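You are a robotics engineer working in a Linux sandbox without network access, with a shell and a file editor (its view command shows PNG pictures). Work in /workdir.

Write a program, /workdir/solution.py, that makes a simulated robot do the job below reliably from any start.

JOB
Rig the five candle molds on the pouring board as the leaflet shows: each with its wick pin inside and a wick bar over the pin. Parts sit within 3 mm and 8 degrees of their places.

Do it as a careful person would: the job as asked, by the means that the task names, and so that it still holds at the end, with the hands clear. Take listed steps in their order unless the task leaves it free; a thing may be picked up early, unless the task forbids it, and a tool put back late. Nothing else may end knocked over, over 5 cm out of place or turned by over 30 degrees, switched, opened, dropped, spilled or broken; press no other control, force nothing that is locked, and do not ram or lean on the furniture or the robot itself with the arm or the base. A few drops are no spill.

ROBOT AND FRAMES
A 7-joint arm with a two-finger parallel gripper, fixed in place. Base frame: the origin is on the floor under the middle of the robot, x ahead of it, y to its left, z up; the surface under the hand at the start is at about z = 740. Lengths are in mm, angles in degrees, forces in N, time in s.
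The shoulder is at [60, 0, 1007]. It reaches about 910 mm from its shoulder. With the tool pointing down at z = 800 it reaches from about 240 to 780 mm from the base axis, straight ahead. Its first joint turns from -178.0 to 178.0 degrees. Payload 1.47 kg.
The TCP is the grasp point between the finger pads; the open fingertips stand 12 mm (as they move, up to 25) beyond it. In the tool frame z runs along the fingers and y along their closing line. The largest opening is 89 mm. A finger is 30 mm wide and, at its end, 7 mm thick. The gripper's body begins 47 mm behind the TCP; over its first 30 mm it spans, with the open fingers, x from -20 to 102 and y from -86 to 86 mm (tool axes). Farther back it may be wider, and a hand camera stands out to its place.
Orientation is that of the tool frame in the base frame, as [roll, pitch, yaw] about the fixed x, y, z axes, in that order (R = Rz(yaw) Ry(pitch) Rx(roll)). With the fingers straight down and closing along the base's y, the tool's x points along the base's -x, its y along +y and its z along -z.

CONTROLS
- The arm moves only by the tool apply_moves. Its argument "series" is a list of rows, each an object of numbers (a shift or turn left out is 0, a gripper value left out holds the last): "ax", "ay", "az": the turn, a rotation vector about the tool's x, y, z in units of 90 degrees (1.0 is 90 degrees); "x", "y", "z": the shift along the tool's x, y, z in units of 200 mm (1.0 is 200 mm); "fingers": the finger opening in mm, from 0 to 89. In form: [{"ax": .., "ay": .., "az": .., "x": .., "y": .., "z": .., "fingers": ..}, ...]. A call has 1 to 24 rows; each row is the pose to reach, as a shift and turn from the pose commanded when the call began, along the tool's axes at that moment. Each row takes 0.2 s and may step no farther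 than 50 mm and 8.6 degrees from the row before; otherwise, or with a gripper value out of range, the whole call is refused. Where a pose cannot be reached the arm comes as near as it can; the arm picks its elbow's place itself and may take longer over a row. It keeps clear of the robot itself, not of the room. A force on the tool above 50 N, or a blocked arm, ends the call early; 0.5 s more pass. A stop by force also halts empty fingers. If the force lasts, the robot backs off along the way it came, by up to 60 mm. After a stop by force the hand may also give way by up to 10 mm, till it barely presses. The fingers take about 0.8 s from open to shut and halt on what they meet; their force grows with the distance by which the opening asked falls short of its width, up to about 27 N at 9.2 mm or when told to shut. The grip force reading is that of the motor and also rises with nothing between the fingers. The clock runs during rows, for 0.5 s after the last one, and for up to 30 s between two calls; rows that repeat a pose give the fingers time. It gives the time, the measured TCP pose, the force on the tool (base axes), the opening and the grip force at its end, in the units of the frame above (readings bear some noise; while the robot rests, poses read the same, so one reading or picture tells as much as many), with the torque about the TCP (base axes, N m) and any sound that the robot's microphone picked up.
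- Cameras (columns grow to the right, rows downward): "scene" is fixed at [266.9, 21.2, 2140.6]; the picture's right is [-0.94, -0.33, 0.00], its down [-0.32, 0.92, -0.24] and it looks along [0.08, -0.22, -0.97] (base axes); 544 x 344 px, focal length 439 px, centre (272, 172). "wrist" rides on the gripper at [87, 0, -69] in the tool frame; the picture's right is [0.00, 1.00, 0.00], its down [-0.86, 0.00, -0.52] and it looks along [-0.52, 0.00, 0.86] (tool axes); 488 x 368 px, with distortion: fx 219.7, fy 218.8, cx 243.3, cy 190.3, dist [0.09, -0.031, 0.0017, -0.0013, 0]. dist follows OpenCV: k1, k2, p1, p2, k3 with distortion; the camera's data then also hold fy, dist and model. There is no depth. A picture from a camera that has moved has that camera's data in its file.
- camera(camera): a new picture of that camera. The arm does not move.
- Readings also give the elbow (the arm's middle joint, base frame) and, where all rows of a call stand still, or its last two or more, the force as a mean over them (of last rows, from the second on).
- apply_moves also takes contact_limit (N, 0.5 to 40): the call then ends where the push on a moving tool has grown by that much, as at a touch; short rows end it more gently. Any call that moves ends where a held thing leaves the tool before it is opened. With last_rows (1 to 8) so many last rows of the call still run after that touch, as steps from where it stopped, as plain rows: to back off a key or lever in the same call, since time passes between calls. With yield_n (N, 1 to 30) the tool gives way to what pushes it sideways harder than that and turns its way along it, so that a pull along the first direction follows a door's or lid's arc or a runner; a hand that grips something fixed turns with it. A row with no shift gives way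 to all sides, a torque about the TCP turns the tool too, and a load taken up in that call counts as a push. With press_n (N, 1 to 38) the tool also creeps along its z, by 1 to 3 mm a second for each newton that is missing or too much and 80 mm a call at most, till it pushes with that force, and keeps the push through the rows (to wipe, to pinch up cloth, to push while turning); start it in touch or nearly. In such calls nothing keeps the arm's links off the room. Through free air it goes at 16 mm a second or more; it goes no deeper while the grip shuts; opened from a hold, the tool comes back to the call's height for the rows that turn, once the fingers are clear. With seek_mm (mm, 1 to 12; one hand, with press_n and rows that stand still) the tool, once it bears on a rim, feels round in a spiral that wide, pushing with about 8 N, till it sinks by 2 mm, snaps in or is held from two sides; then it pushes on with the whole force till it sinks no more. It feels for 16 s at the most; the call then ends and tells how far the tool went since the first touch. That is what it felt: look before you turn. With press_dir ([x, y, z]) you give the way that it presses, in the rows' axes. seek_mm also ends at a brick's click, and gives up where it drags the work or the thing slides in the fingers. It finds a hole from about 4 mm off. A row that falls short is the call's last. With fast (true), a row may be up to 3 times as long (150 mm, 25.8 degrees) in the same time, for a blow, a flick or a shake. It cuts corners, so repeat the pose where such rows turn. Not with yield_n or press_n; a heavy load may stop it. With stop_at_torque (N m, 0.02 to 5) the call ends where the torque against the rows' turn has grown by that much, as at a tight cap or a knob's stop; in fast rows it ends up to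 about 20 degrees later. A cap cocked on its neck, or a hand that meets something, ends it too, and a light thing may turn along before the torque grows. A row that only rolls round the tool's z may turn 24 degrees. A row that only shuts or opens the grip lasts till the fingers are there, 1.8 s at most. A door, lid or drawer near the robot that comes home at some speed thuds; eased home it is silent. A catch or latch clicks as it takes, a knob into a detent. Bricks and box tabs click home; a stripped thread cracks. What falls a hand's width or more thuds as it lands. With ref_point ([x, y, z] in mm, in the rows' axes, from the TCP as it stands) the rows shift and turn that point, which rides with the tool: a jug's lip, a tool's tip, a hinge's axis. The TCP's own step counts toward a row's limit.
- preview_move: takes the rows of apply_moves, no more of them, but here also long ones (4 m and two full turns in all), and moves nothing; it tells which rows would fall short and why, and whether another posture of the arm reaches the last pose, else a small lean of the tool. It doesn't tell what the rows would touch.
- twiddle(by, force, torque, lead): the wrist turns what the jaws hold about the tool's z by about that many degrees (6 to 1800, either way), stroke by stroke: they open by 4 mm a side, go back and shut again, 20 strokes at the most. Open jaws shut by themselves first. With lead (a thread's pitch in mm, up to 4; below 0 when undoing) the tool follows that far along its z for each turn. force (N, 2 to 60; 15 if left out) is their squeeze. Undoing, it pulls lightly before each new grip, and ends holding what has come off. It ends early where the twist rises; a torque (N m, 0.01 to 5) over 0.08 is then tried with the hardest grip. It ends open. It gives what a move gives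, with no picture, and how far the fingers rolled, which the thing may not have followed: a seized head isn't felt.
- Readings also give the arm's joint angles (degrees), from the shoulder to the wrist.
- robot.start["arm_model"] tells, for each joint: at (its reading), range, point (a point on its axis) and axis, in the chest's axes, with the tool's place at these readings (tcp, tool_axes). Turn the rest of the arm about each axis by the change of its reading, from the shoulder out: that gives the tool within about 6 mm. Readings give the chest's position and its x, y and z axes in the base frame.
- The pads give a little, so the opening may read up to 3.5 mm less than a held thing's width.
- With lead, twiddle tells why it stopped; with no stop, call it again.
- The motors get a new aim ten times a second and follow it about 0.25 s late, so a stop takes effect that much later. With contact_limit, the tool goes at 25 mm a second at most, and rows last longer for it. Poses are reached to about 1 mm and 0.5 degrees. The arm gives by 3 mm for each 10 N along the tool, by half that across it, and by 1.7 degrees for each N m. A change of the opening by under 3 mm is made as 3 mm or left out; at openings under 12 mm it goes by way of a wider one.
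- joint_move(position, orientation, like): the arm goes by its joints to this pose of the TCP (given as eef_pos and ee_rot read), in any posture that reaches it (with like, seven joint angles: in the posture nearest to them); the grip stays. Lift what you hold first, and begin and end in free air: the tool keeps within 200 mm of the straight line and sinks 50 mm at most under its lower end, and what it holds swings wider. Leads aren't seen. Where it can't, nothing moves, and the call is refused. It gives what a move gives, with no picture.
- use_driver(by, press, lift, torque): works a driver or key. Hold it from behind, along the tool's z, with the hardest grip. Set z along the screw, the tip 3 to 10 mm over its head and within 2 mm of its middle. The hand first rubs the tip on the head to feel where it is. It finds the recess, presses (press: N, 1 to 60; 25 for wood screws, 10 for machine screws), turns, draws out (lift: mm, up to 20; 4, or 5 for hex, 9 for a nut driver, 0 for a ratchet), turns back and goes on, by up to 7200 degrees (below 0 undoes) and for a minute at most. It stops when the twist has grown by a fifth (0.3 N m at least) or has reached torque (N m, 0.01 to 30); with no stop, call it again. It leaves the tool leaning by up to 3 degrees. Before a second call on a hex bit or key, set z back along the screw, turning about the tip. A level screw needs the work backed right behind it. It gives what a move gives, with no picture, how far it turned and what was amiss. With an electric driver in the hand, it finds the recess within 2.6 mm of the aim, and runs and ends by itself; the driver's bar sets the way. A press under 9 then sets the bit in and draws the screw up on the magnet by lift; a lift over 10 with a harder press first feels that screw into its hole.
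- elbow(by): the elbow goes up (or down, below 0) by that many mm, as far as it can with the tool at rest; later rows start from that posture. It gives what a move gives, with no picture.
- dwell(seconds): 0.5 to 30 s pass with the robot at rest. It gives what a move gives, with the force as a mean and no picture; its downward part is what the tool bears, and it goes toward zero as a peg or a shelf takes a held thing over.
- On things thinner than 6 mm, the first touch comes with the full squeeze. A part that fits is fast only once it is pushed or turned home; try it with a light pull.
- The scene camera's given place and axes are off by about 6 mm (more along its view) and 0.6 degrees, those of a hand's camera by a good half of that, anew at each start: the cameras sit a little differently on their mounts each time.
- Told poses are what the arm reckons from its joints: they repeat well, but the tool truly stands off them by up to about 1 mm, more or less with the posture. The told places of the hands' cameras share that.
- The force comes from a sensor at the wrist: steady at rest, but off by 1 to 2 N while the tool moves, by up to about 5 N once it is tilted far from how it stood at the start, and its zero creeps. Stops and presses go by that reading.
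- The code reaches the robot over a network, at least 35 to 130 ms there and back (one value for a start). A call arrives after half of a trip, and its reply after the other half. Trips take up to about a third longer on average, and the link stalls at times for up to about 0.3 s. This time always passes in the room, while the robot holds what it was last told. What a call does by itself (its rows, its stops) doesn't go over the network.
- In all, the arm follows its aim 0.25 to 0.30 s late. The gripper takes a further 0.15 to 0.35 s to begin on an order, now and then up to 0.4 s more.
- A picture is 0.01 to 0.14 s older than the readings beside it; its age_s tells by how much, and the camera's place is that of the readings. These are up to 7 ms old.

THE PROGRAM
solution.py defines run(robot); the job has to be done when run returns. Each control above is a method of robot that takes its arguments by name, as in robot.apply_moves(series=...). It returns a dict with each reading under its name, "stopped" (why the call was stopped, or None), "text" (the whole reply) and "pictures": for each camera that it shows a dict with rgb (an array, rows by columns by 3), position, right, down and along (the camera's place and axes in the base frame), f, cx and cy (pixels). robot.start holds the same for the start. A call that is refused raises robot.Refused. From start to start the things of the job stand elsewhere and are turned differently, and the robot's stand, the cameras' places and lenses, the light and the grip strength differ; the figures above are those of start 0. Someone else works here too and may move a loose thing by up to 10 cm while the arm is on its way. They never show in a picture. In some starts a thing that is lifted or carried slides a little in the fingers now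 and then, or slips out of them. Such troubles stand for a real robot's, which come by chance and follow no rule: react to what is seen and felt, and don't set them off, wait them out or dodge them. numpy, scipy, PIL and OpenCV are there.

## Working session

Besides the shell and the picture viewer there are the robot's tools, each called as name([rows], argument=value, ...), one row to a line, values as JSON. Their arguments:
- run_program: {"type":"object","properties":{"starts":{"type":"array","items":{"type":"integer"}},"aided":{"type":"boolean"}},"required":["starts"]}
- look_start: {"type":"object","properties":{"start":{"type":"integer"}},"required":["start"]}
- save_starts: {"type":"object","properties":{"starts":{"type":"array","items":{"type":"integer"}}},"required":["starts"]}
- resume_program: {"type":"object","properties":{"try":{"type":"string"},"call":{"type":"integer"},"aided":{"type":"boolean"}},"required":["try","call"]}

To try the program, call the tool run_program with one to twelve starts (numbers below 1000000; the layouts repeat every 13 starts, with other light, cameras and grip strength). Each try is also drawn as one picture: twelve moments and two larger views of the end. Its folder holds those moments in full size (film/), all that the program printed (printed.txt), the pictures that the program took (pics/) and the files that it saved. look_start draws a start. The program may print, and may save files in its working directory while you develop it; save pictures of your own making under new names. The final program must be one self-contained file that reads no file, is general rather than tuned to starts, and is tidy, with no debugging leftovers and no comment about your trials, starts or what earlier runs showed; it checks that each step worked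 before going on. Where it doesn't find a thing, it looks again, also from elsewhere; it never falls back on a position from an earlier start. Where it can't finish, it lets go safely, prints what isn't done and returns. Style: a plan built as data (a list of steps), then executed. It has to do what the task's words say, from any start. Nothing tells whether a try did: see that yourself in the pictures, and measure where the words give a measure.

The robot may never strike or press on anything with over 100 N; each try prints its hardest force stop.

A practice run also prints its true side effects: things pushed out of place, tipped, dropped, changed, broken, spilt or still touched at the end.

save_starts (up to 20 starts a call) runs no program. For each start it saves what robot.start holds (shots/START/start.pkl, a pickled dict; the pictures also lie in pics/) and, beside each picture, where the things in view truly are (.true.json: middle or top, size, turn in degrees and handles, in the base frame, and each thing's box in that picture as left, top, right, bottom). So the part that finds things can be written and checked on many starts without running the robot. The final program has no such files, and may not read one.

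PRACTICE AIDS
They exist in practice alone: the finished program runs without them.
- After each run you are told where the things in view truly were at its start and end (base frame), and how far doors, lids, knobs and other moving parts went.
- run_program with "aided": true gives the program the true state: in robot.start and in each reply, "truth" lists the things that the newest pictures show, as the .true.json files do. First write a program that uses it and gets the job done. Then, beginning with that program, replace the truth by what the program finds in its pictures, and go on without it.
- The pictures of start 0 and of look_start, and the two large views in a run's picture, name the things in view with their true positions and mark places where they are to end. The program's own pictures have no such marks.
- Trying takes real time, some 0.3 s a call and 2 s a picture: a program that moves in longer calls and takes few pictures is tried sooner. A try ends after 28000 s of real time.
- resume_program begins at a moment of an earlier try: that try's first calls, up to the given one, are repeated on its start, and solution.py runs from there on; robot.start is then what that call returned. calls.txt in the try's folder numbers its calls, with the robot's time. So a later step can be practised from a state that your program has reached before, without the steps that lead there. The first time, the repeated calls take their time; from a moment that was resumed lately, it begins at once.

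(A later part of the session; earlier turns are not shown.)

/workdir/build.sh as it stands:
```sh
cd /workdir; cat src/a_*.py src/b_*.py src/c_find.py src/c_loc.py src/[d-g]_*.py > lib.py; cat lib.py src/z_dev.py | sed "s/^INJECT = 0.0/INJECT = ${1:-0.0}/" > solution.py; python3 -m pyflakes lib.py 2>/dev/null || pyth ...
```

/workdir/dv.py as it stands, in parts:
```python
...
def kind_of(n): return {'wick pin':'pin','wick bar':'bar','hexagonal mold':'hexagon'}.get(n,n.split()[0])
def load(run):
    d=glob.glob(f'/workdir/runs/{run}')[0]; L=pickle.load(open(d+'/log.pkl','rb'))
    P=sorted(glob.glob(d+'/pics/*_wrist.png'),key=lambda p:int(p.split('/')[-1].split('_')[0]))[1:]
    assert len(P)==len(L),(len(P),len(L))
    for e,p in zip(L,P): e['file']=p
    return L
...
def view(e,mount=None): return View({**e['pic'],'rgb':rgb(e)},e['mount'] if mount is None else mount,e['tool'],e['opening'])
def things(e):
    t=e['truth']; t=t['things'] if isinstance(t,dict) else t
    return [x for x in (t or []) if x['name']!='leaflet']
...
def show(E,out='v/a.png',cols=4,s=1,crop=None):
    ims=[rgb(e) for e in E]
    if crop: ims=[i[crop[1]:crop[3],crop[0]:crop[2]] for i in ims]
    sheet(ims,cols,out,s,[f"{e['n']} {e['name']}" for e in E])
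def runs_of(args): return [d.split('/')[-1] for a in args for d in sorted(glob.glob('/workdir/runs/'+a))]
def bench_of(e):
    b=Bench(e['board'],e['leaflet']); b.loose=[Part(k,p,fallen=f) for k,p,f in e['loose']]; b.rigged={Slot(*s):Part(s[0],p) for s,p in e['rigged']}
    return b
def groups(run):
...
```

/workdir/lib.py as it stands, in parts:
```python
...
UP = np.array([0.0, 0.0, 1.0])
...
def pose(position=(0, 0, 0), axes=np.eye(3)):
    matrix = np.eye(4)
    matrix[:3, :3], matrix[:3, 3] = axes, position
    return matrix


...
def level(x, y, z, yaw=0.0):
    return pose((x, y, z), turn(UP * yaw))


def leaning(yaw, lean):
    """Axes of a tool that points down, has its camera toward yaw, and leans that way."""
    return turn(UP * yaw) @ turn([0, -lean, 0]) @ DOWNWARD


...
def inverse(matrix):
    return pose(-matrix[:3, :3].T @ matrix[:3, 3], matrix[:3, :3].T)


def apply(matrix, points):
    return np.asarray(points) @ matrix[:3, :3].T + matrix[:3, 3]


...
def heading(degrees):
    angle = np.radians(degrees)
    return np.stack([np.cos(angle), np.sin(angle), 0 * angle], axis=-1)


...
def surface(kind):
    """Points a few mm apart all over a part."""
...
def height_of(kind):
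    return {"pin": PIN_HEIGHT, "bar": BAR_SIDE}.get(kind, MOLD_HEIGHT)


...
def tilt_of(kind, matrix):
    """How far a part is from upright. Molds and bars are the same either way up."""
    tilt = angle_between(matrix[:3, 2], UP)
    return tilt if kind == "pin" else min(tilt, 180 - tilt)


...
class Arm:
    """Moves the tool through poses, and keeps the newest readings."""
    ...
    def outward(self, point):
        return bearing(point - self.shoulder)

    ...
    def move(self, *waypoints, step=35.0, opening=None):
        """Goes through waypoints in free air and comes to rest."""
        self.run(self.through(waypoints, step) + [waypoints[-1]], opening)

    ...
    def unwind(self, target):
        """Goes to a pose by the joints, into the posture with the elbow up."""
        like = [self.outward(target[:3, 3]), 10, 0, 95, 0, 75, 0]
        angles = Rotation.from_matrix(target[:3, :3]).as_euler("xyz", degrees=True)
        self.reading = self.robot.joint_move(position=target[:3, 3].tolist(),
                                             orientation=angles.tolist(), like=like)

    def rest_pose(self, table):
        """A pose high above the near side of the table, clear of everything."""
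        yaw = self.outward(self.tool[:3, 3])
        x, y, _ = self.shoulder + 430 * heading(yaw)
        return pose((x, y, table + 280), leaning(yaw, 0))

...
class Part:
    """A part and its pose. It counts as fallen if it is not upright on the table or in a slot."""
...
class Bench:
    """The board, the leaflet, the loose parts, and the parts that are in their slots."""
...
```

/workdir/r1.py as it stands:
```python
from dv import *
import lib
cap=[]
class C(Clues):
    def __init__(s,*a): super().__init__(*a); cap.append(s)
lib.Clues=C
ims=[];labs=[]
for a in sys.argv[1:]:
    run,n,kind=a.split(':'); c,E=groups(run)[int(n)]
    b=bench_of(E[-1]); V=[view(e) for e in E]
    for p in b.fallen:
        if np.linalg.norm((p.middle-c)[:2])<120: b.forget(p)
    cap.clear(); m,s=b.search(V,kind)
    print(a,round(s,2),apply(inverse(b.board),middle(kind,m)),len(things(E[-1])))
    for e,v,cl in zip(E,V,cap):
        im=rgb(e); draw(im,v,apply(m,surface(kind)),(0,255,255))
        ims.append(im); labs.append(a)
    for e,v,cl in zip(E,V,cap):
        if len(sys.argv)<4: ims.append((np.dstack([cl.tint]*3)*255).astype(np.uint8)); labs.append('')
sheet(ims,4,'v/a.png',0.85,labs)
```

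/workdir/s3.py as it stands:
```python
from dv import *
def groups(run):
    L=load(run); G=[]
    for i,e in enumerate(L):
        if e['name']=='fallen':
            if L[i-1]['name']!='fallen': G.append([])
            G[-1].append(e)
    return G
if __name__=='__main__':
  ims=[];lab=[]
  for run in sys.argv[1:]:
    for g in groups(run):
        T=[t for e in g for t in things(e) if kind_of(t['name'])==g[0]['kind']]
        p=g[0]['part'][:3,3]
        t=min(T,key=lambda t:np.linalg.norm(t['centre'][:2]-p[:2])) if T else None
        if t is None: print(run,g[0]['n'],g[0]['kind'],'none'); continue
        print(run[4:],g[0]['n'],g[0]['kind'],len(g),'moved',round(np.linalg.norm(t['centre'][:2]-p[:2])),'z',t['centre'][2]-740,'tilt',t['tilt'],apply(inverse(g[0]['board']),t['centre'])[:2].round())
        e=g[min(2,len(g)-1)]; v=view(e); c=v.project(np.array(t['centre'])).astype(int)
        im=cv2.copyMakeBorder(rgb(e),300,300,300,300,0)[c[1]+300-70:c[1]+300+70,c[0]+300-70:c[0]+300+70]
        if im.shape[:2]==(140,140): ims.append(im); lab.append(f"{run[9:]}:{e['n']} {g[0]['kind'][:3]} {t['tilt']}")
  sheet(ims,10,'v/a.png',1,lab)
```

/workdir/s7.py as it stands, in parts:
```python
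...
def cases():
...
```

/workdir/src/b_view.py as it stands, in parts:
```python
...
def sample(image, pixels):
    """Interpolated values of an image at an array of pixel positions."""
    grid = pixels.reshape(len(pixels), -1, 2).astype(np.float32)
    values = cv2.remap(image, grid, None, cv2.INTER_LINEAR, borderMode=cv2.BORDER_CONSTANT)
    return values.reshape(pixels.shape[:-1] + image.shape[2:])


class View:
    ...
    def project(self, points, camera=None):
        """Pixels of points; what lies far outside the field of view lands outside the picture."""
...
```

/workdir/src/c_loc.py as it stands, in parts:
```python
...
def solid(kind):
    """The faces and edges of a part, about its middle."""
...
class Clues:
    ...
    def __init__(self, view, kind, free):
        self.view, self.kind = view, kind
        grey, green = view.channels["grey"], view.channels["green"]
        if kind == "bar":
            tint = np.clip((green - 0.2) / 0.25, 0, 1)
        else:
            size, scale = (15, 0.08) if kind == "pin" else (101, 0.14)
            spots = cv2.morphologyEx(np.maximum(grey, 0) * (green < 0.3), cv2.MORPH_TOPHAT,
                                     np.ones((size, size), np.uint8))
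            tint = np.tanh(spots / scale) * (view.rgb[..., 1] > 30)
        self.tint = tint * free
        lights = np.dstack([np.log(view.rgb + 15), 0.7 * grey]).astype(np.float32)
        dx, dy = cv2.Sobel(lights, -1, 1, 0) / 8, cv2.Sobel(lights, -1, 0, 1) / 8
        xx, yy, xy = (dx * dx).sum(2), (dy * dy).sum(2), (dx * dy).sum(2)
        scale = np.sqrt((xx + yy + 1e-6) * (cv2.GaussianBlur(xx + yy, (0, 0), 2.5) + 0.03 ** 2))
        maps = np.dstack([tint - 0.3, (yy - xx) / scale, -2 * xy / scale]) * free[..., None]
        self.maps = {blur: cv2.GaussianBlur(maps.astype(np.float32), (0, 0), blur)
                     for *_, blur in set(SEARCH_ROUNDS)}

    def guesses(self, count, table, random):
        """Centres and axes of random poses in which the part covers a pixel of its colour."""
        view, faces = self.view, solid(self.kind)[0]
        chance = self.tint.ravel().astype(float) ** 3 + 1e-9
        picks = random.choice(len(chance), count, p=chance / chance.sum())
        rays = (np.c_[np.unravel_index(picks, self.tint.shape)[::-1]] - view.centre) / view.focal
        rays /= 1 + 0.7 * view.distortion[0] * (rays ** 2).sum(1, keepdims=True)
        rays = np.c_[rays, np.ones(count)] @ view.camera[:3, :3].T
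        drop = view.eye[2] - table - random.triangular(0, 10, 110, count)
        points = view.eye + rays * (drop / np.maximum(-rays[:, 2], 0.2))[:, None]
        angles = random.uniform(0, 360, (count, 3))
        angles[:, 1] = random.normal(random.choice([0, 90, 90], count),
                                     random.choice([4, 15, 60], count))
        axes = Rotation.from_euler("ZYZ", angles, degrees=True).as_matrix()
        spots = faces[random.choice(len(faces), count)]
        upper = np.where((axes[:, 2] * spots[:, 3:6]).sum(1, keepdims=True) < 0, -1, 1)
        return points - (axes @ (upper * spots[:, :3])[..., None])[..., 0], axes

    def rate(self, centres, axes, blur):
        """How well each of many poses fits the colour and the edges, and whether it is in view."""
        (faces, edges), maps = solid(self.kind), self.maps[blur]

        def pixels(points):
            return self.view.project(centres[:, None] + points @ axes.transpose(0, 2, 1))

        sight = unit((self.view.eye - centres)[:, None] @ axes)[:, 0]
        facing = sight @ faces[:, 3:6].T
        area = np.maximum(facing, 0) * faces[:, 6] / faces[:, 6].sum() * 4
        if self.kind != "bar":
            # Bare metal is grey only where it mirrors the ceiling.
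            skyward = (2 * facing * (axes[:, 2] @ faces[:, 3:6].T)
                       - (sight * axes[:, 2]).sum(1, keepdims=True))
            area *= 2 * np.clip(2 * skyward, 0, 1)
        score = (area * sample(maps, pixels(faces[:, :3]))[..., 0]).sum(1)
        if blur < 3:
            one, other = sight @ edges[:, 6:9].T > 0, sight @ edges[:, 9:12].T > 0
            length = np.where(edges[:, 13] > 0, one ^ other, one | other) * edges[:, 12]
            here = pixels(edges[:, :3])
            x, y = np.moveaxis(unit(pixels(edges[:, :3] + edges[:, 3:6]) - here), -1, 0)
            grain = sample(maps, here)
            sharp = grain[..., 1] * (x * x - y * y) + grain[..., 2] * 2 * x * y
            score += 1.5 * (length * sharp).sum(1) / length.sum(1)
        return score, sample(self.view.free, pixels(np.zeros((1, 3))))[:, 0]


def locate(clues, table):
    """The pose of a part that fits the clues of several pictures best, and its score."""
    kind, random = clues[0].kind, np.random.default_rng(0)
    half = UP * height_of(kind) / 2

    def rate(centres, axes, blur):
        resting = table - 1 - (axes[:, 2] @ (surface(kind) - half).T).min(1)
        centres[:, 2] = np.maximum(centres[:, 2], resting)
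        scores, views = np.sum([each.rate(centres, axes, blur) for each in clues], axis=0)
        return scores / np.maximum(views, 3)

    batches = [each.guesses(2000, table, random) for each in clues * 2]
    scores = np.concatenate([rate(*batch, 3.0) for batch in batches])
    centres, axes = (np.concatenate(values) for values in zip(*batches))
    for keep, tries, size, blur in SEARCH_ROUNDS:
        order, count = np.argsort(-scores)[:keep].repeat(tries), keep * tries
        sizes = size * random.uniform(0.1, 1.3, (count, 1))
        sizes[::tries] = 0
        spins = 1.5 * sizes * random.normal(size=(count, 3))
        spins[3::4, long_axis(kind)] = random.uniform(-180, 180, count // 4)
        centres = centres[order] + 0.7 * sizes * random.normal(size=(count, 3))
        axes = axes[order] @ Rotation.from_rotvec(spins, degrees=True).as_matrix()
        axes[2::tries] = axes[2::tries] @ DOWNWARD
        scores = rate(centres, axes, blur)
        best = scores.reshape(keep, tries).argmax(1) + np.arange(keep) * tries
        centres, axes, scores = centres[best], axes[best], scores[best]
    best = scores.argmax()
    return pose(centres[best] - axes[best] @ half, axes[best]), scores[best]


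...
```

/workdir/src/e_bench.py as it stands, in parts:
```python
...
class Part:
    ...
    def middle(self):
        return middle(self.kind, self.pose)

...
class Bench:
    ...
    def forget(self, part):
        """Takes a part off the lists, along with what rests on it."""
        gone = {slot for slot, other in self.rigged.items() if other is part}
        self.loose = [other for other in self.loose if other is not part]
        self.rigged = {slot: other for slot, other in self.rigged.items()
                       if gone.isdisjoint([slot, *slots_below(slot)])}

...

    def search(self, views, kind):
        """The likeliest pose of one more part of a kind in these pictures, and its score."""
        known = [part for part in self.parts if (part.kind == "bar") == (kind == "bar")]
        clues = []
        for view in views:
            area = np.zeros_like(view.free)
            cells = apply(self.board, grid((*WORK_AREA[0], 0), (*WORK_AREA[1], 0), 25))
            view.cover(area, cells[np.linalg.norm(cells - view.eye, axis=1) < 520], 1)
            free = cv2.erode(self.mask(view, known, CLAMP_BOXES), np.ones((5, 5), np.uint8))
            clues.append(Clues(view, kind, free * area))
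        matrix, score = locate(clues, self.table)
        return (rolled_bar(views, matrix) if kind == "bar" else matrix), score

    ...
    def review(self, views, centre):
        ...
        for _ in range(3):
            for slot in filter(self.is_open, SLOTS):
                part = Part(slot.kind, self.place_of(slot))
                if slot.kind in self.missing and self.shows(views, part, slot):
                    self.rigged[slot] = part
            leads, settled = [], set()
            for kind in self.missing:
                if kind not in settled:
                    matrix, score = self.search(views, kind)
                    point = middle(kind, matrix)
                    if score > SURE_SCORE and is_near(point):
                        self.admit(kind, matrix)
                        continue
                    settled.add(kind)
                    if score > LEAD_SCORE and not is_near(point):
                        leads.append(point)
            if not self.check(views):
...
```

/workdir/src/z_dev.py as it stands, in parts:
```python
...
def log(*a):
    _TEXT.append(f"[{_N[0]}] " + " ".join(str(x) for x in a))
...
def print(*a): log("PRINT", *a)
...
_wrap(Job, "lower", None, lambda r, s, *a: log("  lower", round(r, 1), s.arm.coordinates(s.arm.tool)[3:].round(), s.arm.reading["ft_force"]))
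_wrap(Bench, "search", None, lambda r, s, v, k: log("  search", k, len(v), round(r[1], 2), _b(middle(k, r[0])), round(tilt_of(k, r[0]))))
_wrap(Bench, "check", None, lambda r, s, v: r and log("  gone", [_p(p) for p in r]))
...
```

View /workdir/v/a.png

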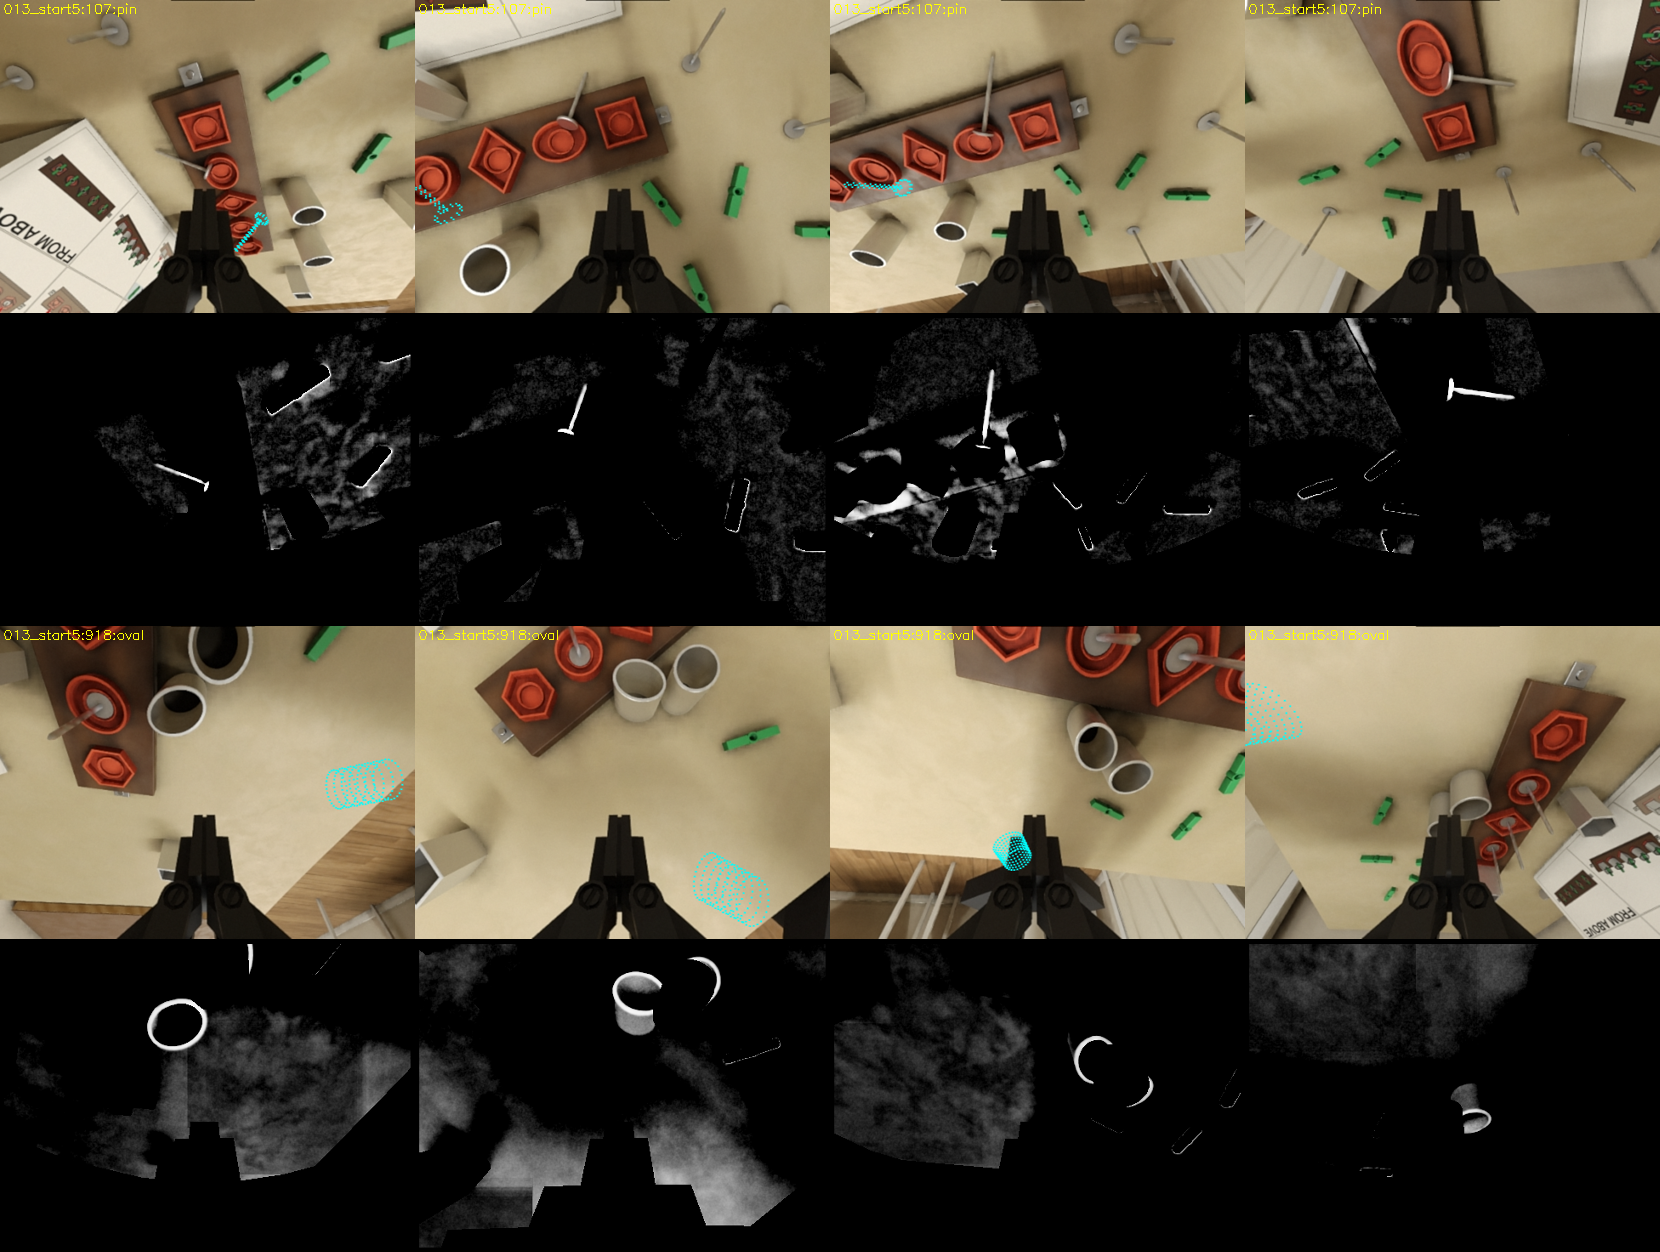

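```bash
cd /workdir && cat > r2.py <<'EOF'
from dv import *
run=sys.argv[1]; G=groups(run)
for n in map(int,sys.argv[2:]):
    c,E=G[n]; b=bench_of(E[-1]); B=inverse(b.board)
    for e in E:
        un=[(kind_of(t['name']),apply(B,t['centre']).round(),t['size']) for t in things(e) if not any(p.kind==kind_of(t['name']) and np.linalg.norm(p.middle-t['centre'])<5 for p in b.parts)]
        print(n,e['n'],len(things(e)),un)
EOF
python3 r2.py 013_start5 326 398 1428 | cut -c1-330; python3 - <<'EOF'
import sys; sys.path.insert(0,'/workdir')
from dv import *
G=groups('013_start5'); show(G[326][1]+G[398][1]+G[1428][1],cols=4,s=0.85)
print(apply(inverse(G[326][1][0]['board']),G[326][1][0]['leaflet'][:3,3]))
EOF
```

```text
326 324 15 [('pin', array([-300., -245.,    8.]), [26.0, 26.0, 88.0])]
326 326 15 [('pin', array([-300., -245.,    8.]), [26.0, 26.0, 88.0])]
398 394 15 [('pin', array([-300., -245.,    8.]), [26.0, 26.0, 88.0])]
398 398 15 [('pin', array([-300., -245.,    8.]), [26.0, 26.0, 88.0])]
1428 1422 0 []
1428 1424 0 []
1428 1426 0 []
1428 1428 0 []
[   5. -156.    0.]
```

View /workdir/v/a.png

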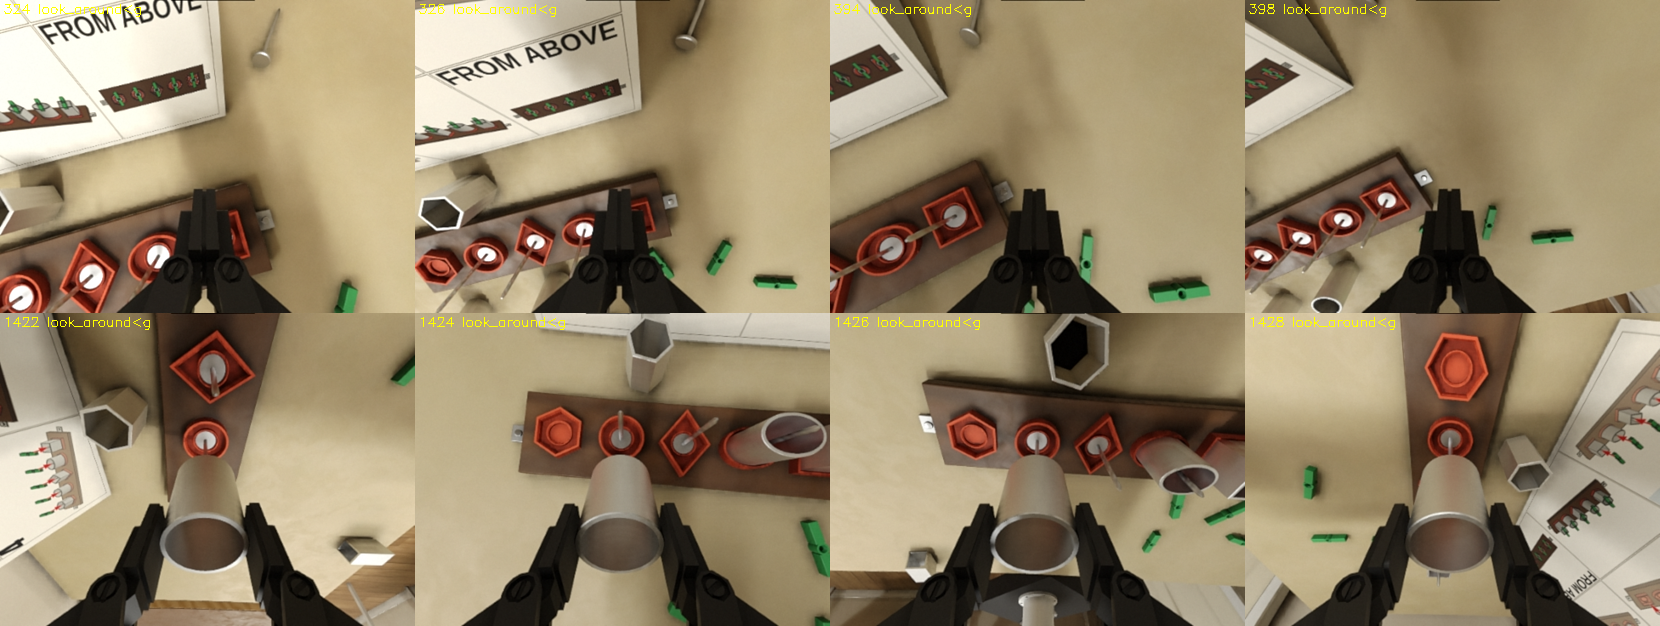

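```bash
cd /workdir && cat > ed.py <<'EOF'
def sub(p,old,new):
    p='/workdir/src/'+p; s=open(p).read(); assert s.count(old)==1,(p,old,s.count(old)); open(p,'w').write(s.replace(old,new))
def between(p,a,b,new):
    p='/workdir/src/'+p; s=open(p).read(); i=s.index(a); j=s.index(b,i) if b else len(s); open(p,'w').write(s[:i]+new+s[j:])
EOF
python3 - <<'EOF'
from ed import *
sub('c_loc.py','        self.tint = tint * free\n','        self.colour = np.dstack([cv2.dilate(tint, np.ones((3, 3))), free]).astype(np.float32)\n')
between('c_loc.py','    def guesses(','    def rate(self','')
sub('c_loc.py','return score, sample(self.view.free, pixels(np.zeros((1, 3))))[:, 0]','return score, sample(self.view.free, pixels(np.zeros((1, 3))))[:, 0]')
between('c_loc.py','def locate(','    for keep, tries','''def random_poses(clues, centre, count, random):
    """Centres and axes of poses in which a part touches a point that has its colour in all views."""
    cells = centre + np.moveaxis(np.mgrid[-260:261:4.0, -260:261:4.0, 3:112:4.0], 0, -1)
    tints, seen = np.moveaxis([sample(each.colour, each.view.project(cells)) for each in clues], -1, 0)
    views = seen.sum(0)
    chance = np.exp(4 * (seen * np.log(tints + 0.02)).sum(0) / np.maximum(views, 1))
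    chance = (chance * np.maximum(views - 1, 0) ** 2).ravel().astype(float) + 1e-12
    points = random.choice(cells.reshape(-1, 3), count, p=chance / chance.sum())
    angles = random.uniform(0, 360, (count, 3))
    angles[:, 1] = random.normal(random.choice([0, 90, 90], count), random.choice([4, 15, 60], count))
    axes = Rotation.from_euler("ZYZ", angles, degrees=True).as_matrix()
    spots = random.choice(solid(clues[0].kind)[0], count)
    upper = np.where((axes[:, 2] * spots[:, 3:6]).sum(1, keepdims=True) < 0, -1, 1)
    return points - (axes @ (upper * spots[:, :3])[..., None])[..., 0], axes


def locate(clues, centre):
    """The pose of a part that fits the clues best, around a point of the table, and its score."""
    kind, random = clues[0].kind, np.random.default_rng(0)
    half = UP * height_of(kind) / 2

    def rate(centres, axes, blur):
        resting = centre[2] - 1 - (axes[:, 2] @ (surface(kind) - half).T).min(1)
        centres[:, 2] = np.maximum(centres[:, 2], resting)
        scores, seen = np.moveaxis([each.rate(centres, axes, blur) for each in clues], 1, 0)
        # The best picture is left out: a sheen in one of them may look like a part.
        return (scores.sum(0) - scores.max(0)) / np.maximum(seen.sum(0) - 1, 2)

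    centres, axes = random_poses(clues, centre, 12000, random)
    scores = np.concatenate([rate(*batch, 3.0)
                             for batch in zip(np.split(centres, 6), np.split(axes, 6))])
''')
sub('e_bench.py','def search(self, views, kind):','def search(self, views, kind, centre):')
sub('e_bench.py','locate(clues, self.table)','locate(clues, np.r_[centre[:2], self.table])')
sub('e_bench.py','self.search(views, kind)','self.search(views, kind, centre)')
sub('z_dev.py','lambda r, s, v, k: log("  search"','lambda r, s, v, k, c: log("  search"')
EOF
sh build.sh 0.25; cat > r3.py <<'EOF'
from dv import *
import time
from multiprocessing import Pool
def one(a):
    run,n=a; c,E=groups(run)[n]
    if not things(E[-1]) or len(E)<2: return []
    b=bench_of(E[-1]); V=[view(e) for e in E]; B=inverse(b.board); out=[]
    for p in b.fallen:
        if np.linalg.norm((p.middle-c)[:2])<120: b.forget(p)
    T={}
    for e in E:
        for t in things(e): T[tuple(t['centre'])]=t
    for k in set(b.missing):
        un=[t for t in T.values() if kind_of(t['name'])==k and not any(p.kind==k and np.linalg.norm(p.middle-t['centre'])<12 for p in b.parts)]
        t0=time.time(); m,s=b.search(V,k,c); dt=time.time()-t0
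        d=min([np.linalg.norm((t['centre']-c)[:2]) for t in un],default=999)
        err=min([np.linalg.norm(t['centre']-middle(k,m)) for t in un],default=999)
        out.append((run,n,k,len(V),round(d),round(err,1),round(s,2),round(np.linalg.norm((middle(k,m)-c)[:2])),round(tilt_of(k,m)),round(dt,1)))
    return out
if __name__=='__main__':
    A=[]
    for a in sys.argv[1:]:
        run,_,lim=a.partition(':')
        for r in runs_of([run]): A+=[(r,n) for n in groups(r) if not lim or eval(lim)]
    with Pool(2) as P: R=[x for o in P.map(one,A) for x in o]
    pickle.dump(R,open('v/r3.pkl','wb'))
    for x in R:
        if x[4]<280 or x[6]>0.3: print(*x)
    print('null',np.percentile([x[6] for x in R if x[5]>30],[50,90,100]))
EOF
OMP_NUM_THREADS=1 python3 r3.py '013_start5:n<400 or 730<n<770 or 900<n<1130' 013_start6 013_start8 '012_start[012]'
```

```text
013_start5 86 pin 4 63 1.6 1.35 63 108 3.9
013_start5 107 pin 4 66 1.5 1.45 68 108 3.5
013_start5 116 pin 4 205 180.1 0.22 270 134 3.1
013_start5 134 pin 4 275 311.4 0.16 234 147 3.8
013_start5 143 pin 4 250 186.8 0.09 186 24 4.1
013_start5 154 pin 4 37 1.3 1.52 36 108 4.5
013_start5 174 pin 4 118 1.7 1.7 117 107 3.8
013_start5 192 pin 4 44 1.0 1.3 44 95 4.0
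013_start5 223 pin 4 0 1.2 2.19 1 0 3.5
013_start5 326 pin 2 160 373.6 0.37 217 165 1.8
013_start5 343 pin 4 415 513.5 0.33 249 152 3.5
013_start5 398 pin 2 185 338.5 0.17 153 165 2.1
013_start5 744 square 4 49 0.9 2.47 50 88 3.0
013_start5 764 pin 4 704 724.6 0.52 21 16 4.7
013_start5 764 square 4 2 0.4 1.47 2 1 2.5
013_start5 918 oval 4 69 0.9 1.31 68 1 3.1
013_start5 918 pin 4 555 471.5 0.43 94 92 3.7
013_start5 934 oval 4 61 253.7 0.27 230 87 3.2
013_start5 934 pin 4 470 493.2 0.71 65 19 3.9
013_start5 953 oval 4 104 1.4 1.48 105 1 3.2
013_start5 953 pin 4 512 461.8 0.78 141 142 3.8
013_start5 977 pin 2 185 272.4 0.22 171 149 2.0
013_start5 998 oval 4 10 0.4 1.2 11 1 3.8
013_start5 998 pin 4 474 479.9 0.44 19 13 4.6
013_start5 1017 oval 4 98 1.3 1.39 99 1 3.2
013_start5 1017 pin 4 512 450.1 0.74 132 139 3.3
013_start5 1037 pin 4 353 475.6 0.34 123 41 3.8
013_start5 1041 pin 2 185 351.8 0.12 166 160 1.9
013_start6 83 pin 4 86 300.8 0.36 221 30 3.8
013_start6 103 pin 4 392 517.5 0.52 208 54 4.2
013_start6 123 pin 4 111 277.3 0.5 210 57 3.9
013_start6 139 pin 4 663 388.4 0.33 282 123 3.8
013_start6 151 pin 4 483 484.9 0.36 86 46 4.1
013_start6 213 pin 4 111 1.3 1.09 111 96 3.7
013_start6 235 pin 4 0 0.4 2.4 0 0 3.8
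013_start6 413 bar 4 78 0.4 2.19 78 2 1.5
013_start6 432 bar 4 35 1.0 2.29 35 4 1.4
013_start8 66 pin 4 0 2.1 2.2 0 0 4.1
013_start8 336 bar 4 267 25.7 0.76 247 28 1.6
013_start8 345 bar 4 3 1.1 2.2 2 3 1.6
012_start0 200 round 4 74 1.6 1.21 74 2 3.5
012_start1 195 diamond 4 70 3.2 1.33 73 5 2.9
012_start2 49 bar 4 39 0.7 2.18 39 1 1.4
012_start2 263 bar 4 3 0.7 2.25 3 1 1.3
012_start2 340 bar 4 82 1.0 2.0 83 1 1.3
012_start2 389 diamond 4 1 91.6 0.28 91 70 2.8
012_start2 389 bar 4 2 1.2 2.1 0 3 1.4
null [0.22 0.5  0.78]
```

```bash
cd /workdir && sed -i 's/b.search(V,kind)/b.search(V,kind,c)/; s/np.dstack(\[cl.tint\]\*3)/np.dstack([cl.colour[...,0]*cl.colour[...,1]]*2+[cl.colour[...,1]*.3])/' r1.py && python3 r1.py 013_start6:83:pin 013_start6:123:pin
```

```text
013_start6:83:pin 0.36 [-66.62 194.36  44.37] 15
013_start6:123:pin 0.5 [-91.5  191.13  40.25] 15
```

View /workdir/v/a.png

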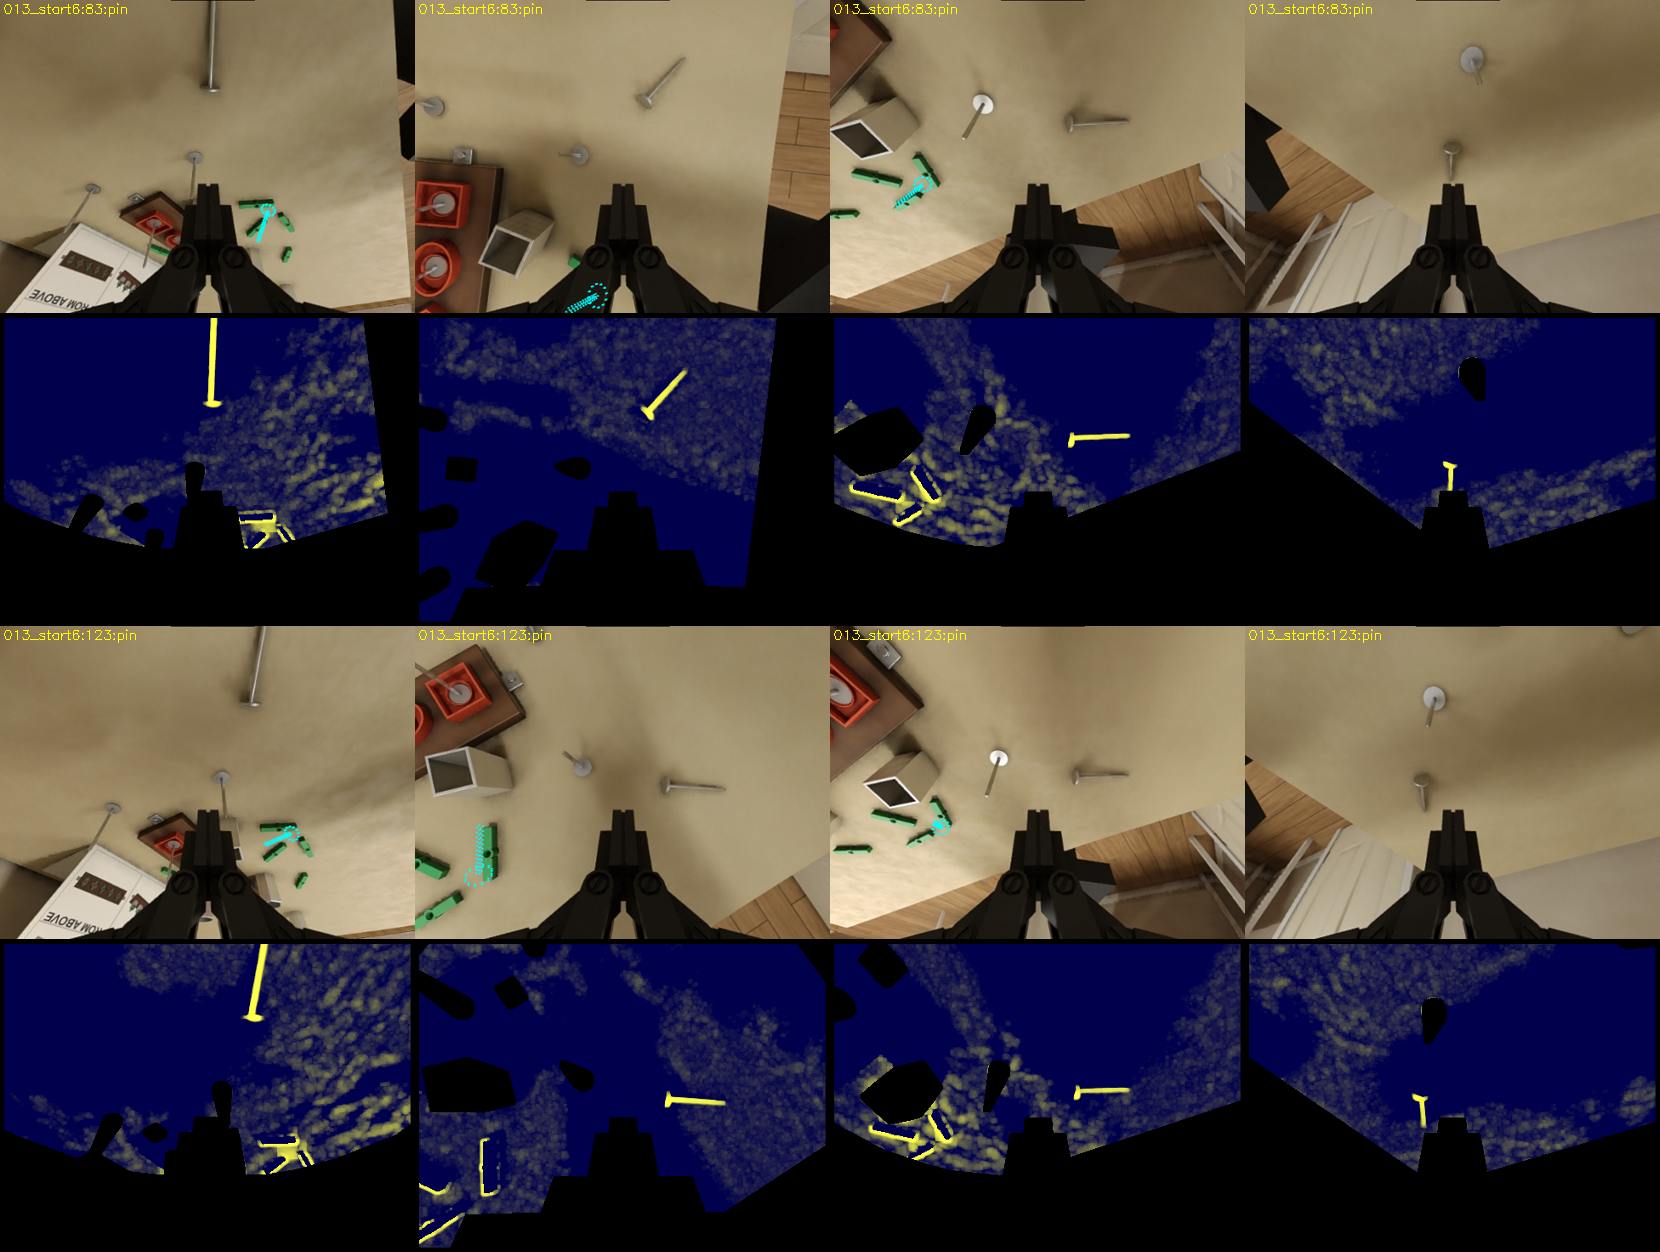

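```bash
cd /workdir && python3 - <<'EOF'
from ed import *
sub('c_loc.py','''            spots = cv2.morphologyEx(np.maximum(grey, 0) * (green < 0.3), cv2.MORPH_TOPHAT,
                                     np.ones((size, size), np.uint8))
            tint = np.tanh(spots / scale) * (view.rgb[..., 1] > 30)''','''            plain = np.maximum(grey, 0) * (cv2.dilate(green, np.ones((5, 5))) < 0.3)
            spots = cv2.morphologyEx(plain, cv2.MORPH_TOPHAT, np.ones((size, size)))
            tint = np.tanh(spots / scale) * (view.rgb[..., 1] > 30)''')
sub('c_loc.py','''    views = seen.sum(0)
    chance = np.exp(4 * (seen * np.log(tints + 0.02)).sum(0) / np.maximum(views, 1))
    chance = (chance * np.maximum(views - 1, 0) ** 2).ravel().astype(float) + 1e-12
''','''    odds = (seen * np.log((tints + 0.03) / 0.35)).sum(0, dtype=float)
    chance = (np.exp(2.5 * odds) * (seen.sum(0) > 1.5)).ravel() + 1e-12
''')
EOF
sh build.sh 0.25; sed -i 's/if x\[4\]<280 or x\[6\]>0.3/if (x[4]<280 and (x[5]>3 or x[6]<1.2)) or (x[5]>30 and x[6]>0.4)/' r3.py;  OMP_NUM_THREADS=1 python3 r3.py '013_start5:n<400 or 730<n<770 or 900<n<1130' 013_start6 013_start8 '012_start[012]'; head -30 s7.py
```

```text
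013_start5 116 pin 4 205 31.9 0.16 202 163 4.4
013_start5 134 pin 4 275 92.0 0.24 214 128 5.0
013_start5 143 pin 4 250 140.0 0.21 147 22 4.6
013_start5 326 pin 2 160 337.0 0.38 177 164 1.9
013_start5 383 pin 4 353 489.7 0.41 142 121 4.3
013_start5 398 pin 2 185 296.1 0.2 139 57 1.9
013_start5 764 pin 4 704 724.7 0.52 21 16 4.0
013_start5 918 pin 4 555 469.3 0.43 96 94 3.9
013_start5 934 pin 4 470 493.2 0.7 65 19 4.5
013_start5 953 pin 4 512 460.7 0.8 140 141 4.0
013_start5 977 pin 2 185 63.1 0.14 131 155 2.0
013_start5 998 pin 4 474 489.8 0.44 9 36 3.9
013_start5 1017 pin 4 512 449.5 0.74 128 143 4.7
013_start5 1037 pin 4 353 449.6 0.41 101 51 4.3
013_start5 1041 pin 2 185 308.9 0.2 241 173 2.7
013_start6 103 pin 4 392 534.4 0.41 244 32 4.2
013_start6 123 pin 4 111 0.9 1.13 111 96 3.7
013_start6 151 pin 4 483 490.9 0.43 94 48 4.0
013_start6 213 pin 4 111 1.2 1.09 111 96 3.6
013_start8 336 bar 4 267 17.7 0.79 254 23 1.4
012_start0 200 round 4 74 1.4 1.19 74 2 3.1
012_start2 389 diamond 4 1 143.1 0.2 142 88 2.6
null [0.2  0.43 0.8 ]
from s3 import *
import time
# fallen parts with their true centres; known things are masked by truth, roughly
def cases():
    for run in ['010_start13','010_start15','010_start17','010_start19','010_start21','010_start22']:
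        for g in groups(run):
            T={(t['name'],tuple(t['centre'])):t for e in g for t in things(e)}.values()
            for t in T:
                if t['tilt']>5 and t['centre'][2]>700:
                    V=[view(e) for e in g]; c=np.array(t['centre'])
                    n=sum(float(sample(v.free,v.project(c[None])[None])[0,0])>.5 and np.linalg.norm(v.eye-c)<340 for v in V)
                    if n>=3: yield run,g,t,list(T),V
def known(t,table):
    k=kind_of(t['name']); c=np.array(t['centre'])
    if t['tilt']<5: return apply(level(*(c-UP*height_of(k)/2),t['yaw']),surface(k))
    return None
if __name__=='__main__':
  ims=[];lab=[]
  for run,g,t,T,V in cases():
    kind=kind_of(t['name'])
    if len(sys.argv)>1 and not any(kind==a or a=='mold' and kind in SEATS for a in sys.argv[1:]): continue
    B=Bench(g[0]['board'],g[0]['leaflet']); c=np.array(t['centre']); C=[]
    t0=time.time()
    for v in V:
        free=np.zeros_like(v.free); v.cover(free,c+box_corners((-120,-120,-30),(120,120,0)),1); free*=v.free
        v.cover(free,apply(B.leaflet,LEAFLET_SURFACE*1.02))
        for s in (-1,1): v.cover(free,apply(B.board,box_corners((s*208,-15,0),(s*236,15,10))))
        for o in T:
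            if o is t: continue
            P=known(o,B.table)
```

```bash
cd /workdir && cat > r4.py <<'EOF'
from s7 import *
from multiprocessing import Pool
CASES=list(cases())
def one(i):
    run,g,t,T,V=CASES[i]; kind=kind_of(t['name']); c=np.array(t['centre'])
    b=Bench(g[0]['board'],g[0]['leaflet']); un=0
    for o in T:
        if o is t: continue
        k=kind_of(o['name'])
        if o['tilt']<5: b.loose.append(Part(k,level(*(np.array(o['centre'])-UP*height_of(k)/2),o['yaw'])))
        elif np.linalg.norm(o['centre']-c)<260: un+=1
    m,s=b.search(V,kind,c+[40,-50,0])
    err=min(np.linalg.norm(np.array(o['centre'])-middle(kind,m)) for o in T if kind_of(o['name'])==kind)
    return (run[4:],kind,len(V),apply(inverse(b.board),c).round(),round(t['tilt']),'un',un,'err',round(err,1),'score',round(s,2),'tilt',round(tilt_of(kind,m)))
with Pool(2) as P:
    for x in P.map(one,range(len(CASES))): print(*x)
EOF
OMP_NUM_THREADS=1 python3 r4.py
```

```text
start13 oval 4 [266. 255.  22.] 90 un 1 err 0.8 score 2.06 tilt 90
start13 oval 4 [265. 254.  22.] 90 un 1 err 0.8 score 2.06 tilt 89
start15 pin 4 [-272.  224.    9.] 97 un 0 err 1.6 score 1.28 tilt 98
start15 square 4 [-50. -98.  23.] 90 un 0 err 2.6 score 2.09 tilt 90
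start17 bar 3 [136. 217.   6.] 180 un 1 err 0.5 score 2.13 tilt 89
start17 bar 3 [ 92. 209.   7.] 90 un 1 err 0.5 score 2.13 tilt 89
start17 pin 4 [-109.   66.   19.] 82 un 1 err 1.4 score 1.43 tilt 81
start17 square 4 [-236.  188.   22.] 90 un 1 err 13.4 score 1.79 tilt 66
start17 hexagon 4 [266. 313.  23.] 90 un 2 err 0.4 score 2.01 tilt 89
start17 bar 4 [136. 217.   6.] 180 un 2 err 0.7 score 1.81 tilt 89
start17 bar 4 [ 92. 209.   7.] 90 un 3 err 0.7 score 1.81 tilt 89
start17 pin 4 [-109.   66.   19.] 82 un 3 err 142.6 score 0.99 tilt 24
start17 pin 4 [-65.  18.  34.] 90 un 5 err 40.0 score 0.58 tilt 6
start17 pin 4 [-41.   2.  34.] 90 un 3 err 40.8 score 0.57 tilt 3
start19 bar 3 [-48. 219.   7.] 90 un 0 err 1.2 score 2.25 tilt 84
start19 hexagon 4 [312. 121.  23.] 90 un 0 err 0.6 score 2.11 tilt 89
start19 hexagon 4 [312. 121.  23.] 90 un 1 err 1.2 score 2.13 tilt 88
start19 square 4 [391.  22.  22.] 90 un 1 err 0.4 score 2.35 tilt 90
start19 round 4 [257.  87.  24.] 90 un 2 err 29.4 score 1.18 tilt 77
start21 bar 4 [-192. -114.    6.] 180 un 0 err 1.0 score 2.27 tilt 3
start21 hexagon 4 [-59. -82.  23.] 90 un 1 err 0.6 score 1.74 tilt 90
start21 pin 4 [158.  38.  33.] 91 un 1 err 3.1 score 1.36 tilt 90
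start22 bar 4 [-112.   36.   25.] 90 un 0 err 0.5 score 2.13 tilt 89
start22 square 4 [-238.  165.   22.] 90 un 1 err 1.4 score 2.43 tilt 88
start22 pin 4 [-81.  53.  25.] 73 un 3 err 153.8 score 0.81 tilt 27
start22 bar 4 [-114.   35.   25.] 90 un 3 err 1.3 score 2.0 tilt 82
start22 square 4 [-238.  165.   22.] 90 un 2 err 1.2 score 2.44 tilt 89
start22 pin 4 [228.  -9.  18.] 83 un 2 err 1.3 score 1.08 tilt 83
```

```bash
cd /workdir && python3 - <<'EOF'
from dv import *
L=load('013_start5')
for e in L:
    if e['n']>1425: print(e['n'],e['name'],np.round(e['reading']['joint angles']),np.round(e['reading']['eef_pos']),np.round(e['reading']['elbow']))
for r in runs_of(['011*','012*','013*']):
    J=np.array([e['reading']['joint angles'] for e in load(r)]); print(r,J.min(0).round(),J.max(0).round())
import pickle
s=pickle.load(open('shots/0/start.pkl','rb')); print(s['arm_model']['range'])
EOF
sed -n '1447,1456p' runs/013_start5/calls.txt | cut -c1-250
```

```text
1426 look_around<g [-30.  44. -16.  59.  11.  86.  -5.] [ 549. -400.  932.] [ 261. -135. 1181.]
1428 look_around<g [-31.  29.  -4.  84.  -6.  69. -83.] [ 544. -364.  935.] [ 218.  -99. 1239.]
1431 look_around<g [-20.  32. -30.  83.  24.  71.  72.] [ 528. -386.  933.] [ 231.  -91. 1232.]
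1433 look_around<g [ -5.  -2. -34. 147. -11.  -0.   9.] [ 466. -304.  904.] [  92.  -32. 1301.]
1435 look_around<g [-22.  47. -28.  58.  19.  88.  -9.] [ 566. -380.  932.] [ 278. -115. 1174.]
1437 look_around<g [-20.  30. -16.  84.  -0.  68. -86.] [ 560. -342.  933.] [ 232.  -77. 1237.]
1440 look_around<g [ -8.  36. -44.  82.  33.  75.  67.] [ 545. -364.  933.] [ 255.  -66. 1222.]
1442 look_around<g [ 18.  -2. -55. 146. -17.   0.  14.] [ 478. -287.  905.] [  90.  -35. 1301.]
1444 look_around<g [-13.  50. -42.  58.  30.  90. -13.] [ 582. -358.  933.] [ 295.  -89. 1167.]
1446 look_around<g [ -5.  33. -33.  83.  10.  69. -92.] [ 576. -320.  933.] [ 253.  -44. 1230.]
1449 look_around<g [  2.  43. -59.  81.  44.  80.  62.] [ 562. -342.  933.] [ 282.  -36. 1202.]
1451 look_around<g [  82.    2. -110.  146.   21.    0.  -17.] [ 493. -268.  904.] [ 108.  -12. 1301.]
011_start4 [ -55.  -40.  -40.   57.  -96.  -34. -111.] [ 39.  72.  48. 156.  27.  86. 132.]
012_start0 [ -97.  -36.  -61.   54.  -52.   -1. -108.] [ 18.  58.  50. 160.  27.  88. 117.]
012_start1 [-110.  -38.  -50.   52.  -52.  -10. -103.] [ 13.  73.  52. 153.  38.  87.  91.]
012_start2 [-114.  -43.  -48.   55.  -35.   -0. -102.] [  3.  60.  64. 163.  37.  91. 112.]
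012_start3 [ -90.  -35.  -31.   54.  -33.   -1. -110.] [ -9.  62.  53. 152.  31.  88.  88.]
012_start7 [ -91.  -32.  -54.   47.  -49.  -41. -107.] [ -3.  72.  44. 153.  28.  86.  88.]
012_start9 [-100.  -35.  -20.   55.  -41.   -1. -107.] [ -6.  68.  54. 150.  27.  86.  88.]
013_start5 [-108.  -47. -110.   46.  -62.   -1. -104.] [ 82.  67.  49. 166.  60.  90. 123.]
013_start6 [-112.  -39.  -69.   51.  -42.   -1. -104.] [  3.  59.  58. 165.  33.  89. 104.]
013_start8 [ -73.  -38.  -55.   49.  -28.   -1. -114.] [ 38.  70.  69. 158.  39.  89. 120.]
[[-175.0, 175.0], [-116.0, 118.0], [-175.0, 175.0], [-3.0, 181.0], [-175.0, 175.0], [-95.0, 178.0], [-175.0, 175.0]]
1447 3267.5 s apply_moves
1448 3269.1 s apply_moves
1449 3269.2 s camera
1450 3273.2 s apply_moves
1451 3273.4 s camera
1452 3275.4 s apply_moves
1453 3276.7 s apply_moves
1454 3277.9 s apply_moves
1455 3279.1 s apply_moves
1456 3280.4 s apply_moves
```

```bash
cd /workdir && cat > src/x_wind.py <<'EOF'

def run(robot):
    arm=Arm(robot)
    rest=level(0,0,0,25)@arm.rest_pose(740)
    arm.unwind(rest)
    J=lambda: np.round(arm.reading['joint angles']).astype(int).tolist()
    az=arm.outward(rest[:3,3]); ang=Rotation.from_matrix(rest[:3,:3]).as_euler('xyz',degrees=True).tolist()
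    def go(like):
        try:
            arm.reading=robot.joint_move(position=rest[:3,3].tolist(),orientation=ang,like=[float(x) for x in like]); return J()
        except robot.Refused as e: return 'REFUSED '+str(e)[:40]
    for w in (-70,-110,-140,110):
        print(w,[go([az-w*f,0,w*f,118,0,70,0]) for f in (.5,1)])
        near=pose((*(arm.shoulder+330*heading(az))[:2],960),leaning(az,35))
        arm.move(near); a=J(); arm.move(rest); print('  near',a,'rest',J())
        r=go([az,10,0,95,0,75,0]); print('  back',r)
        if isinstance(r,str):
            for k in range(3): print('   half',go((np.array(J())+[az,10,0,95,0,75,0])/2))
            print('  back',go([az,10,0,95,0,75,0]))
EOF
cat lib.py src/x_wind.py > solution.py
```

```text
(no output)
```

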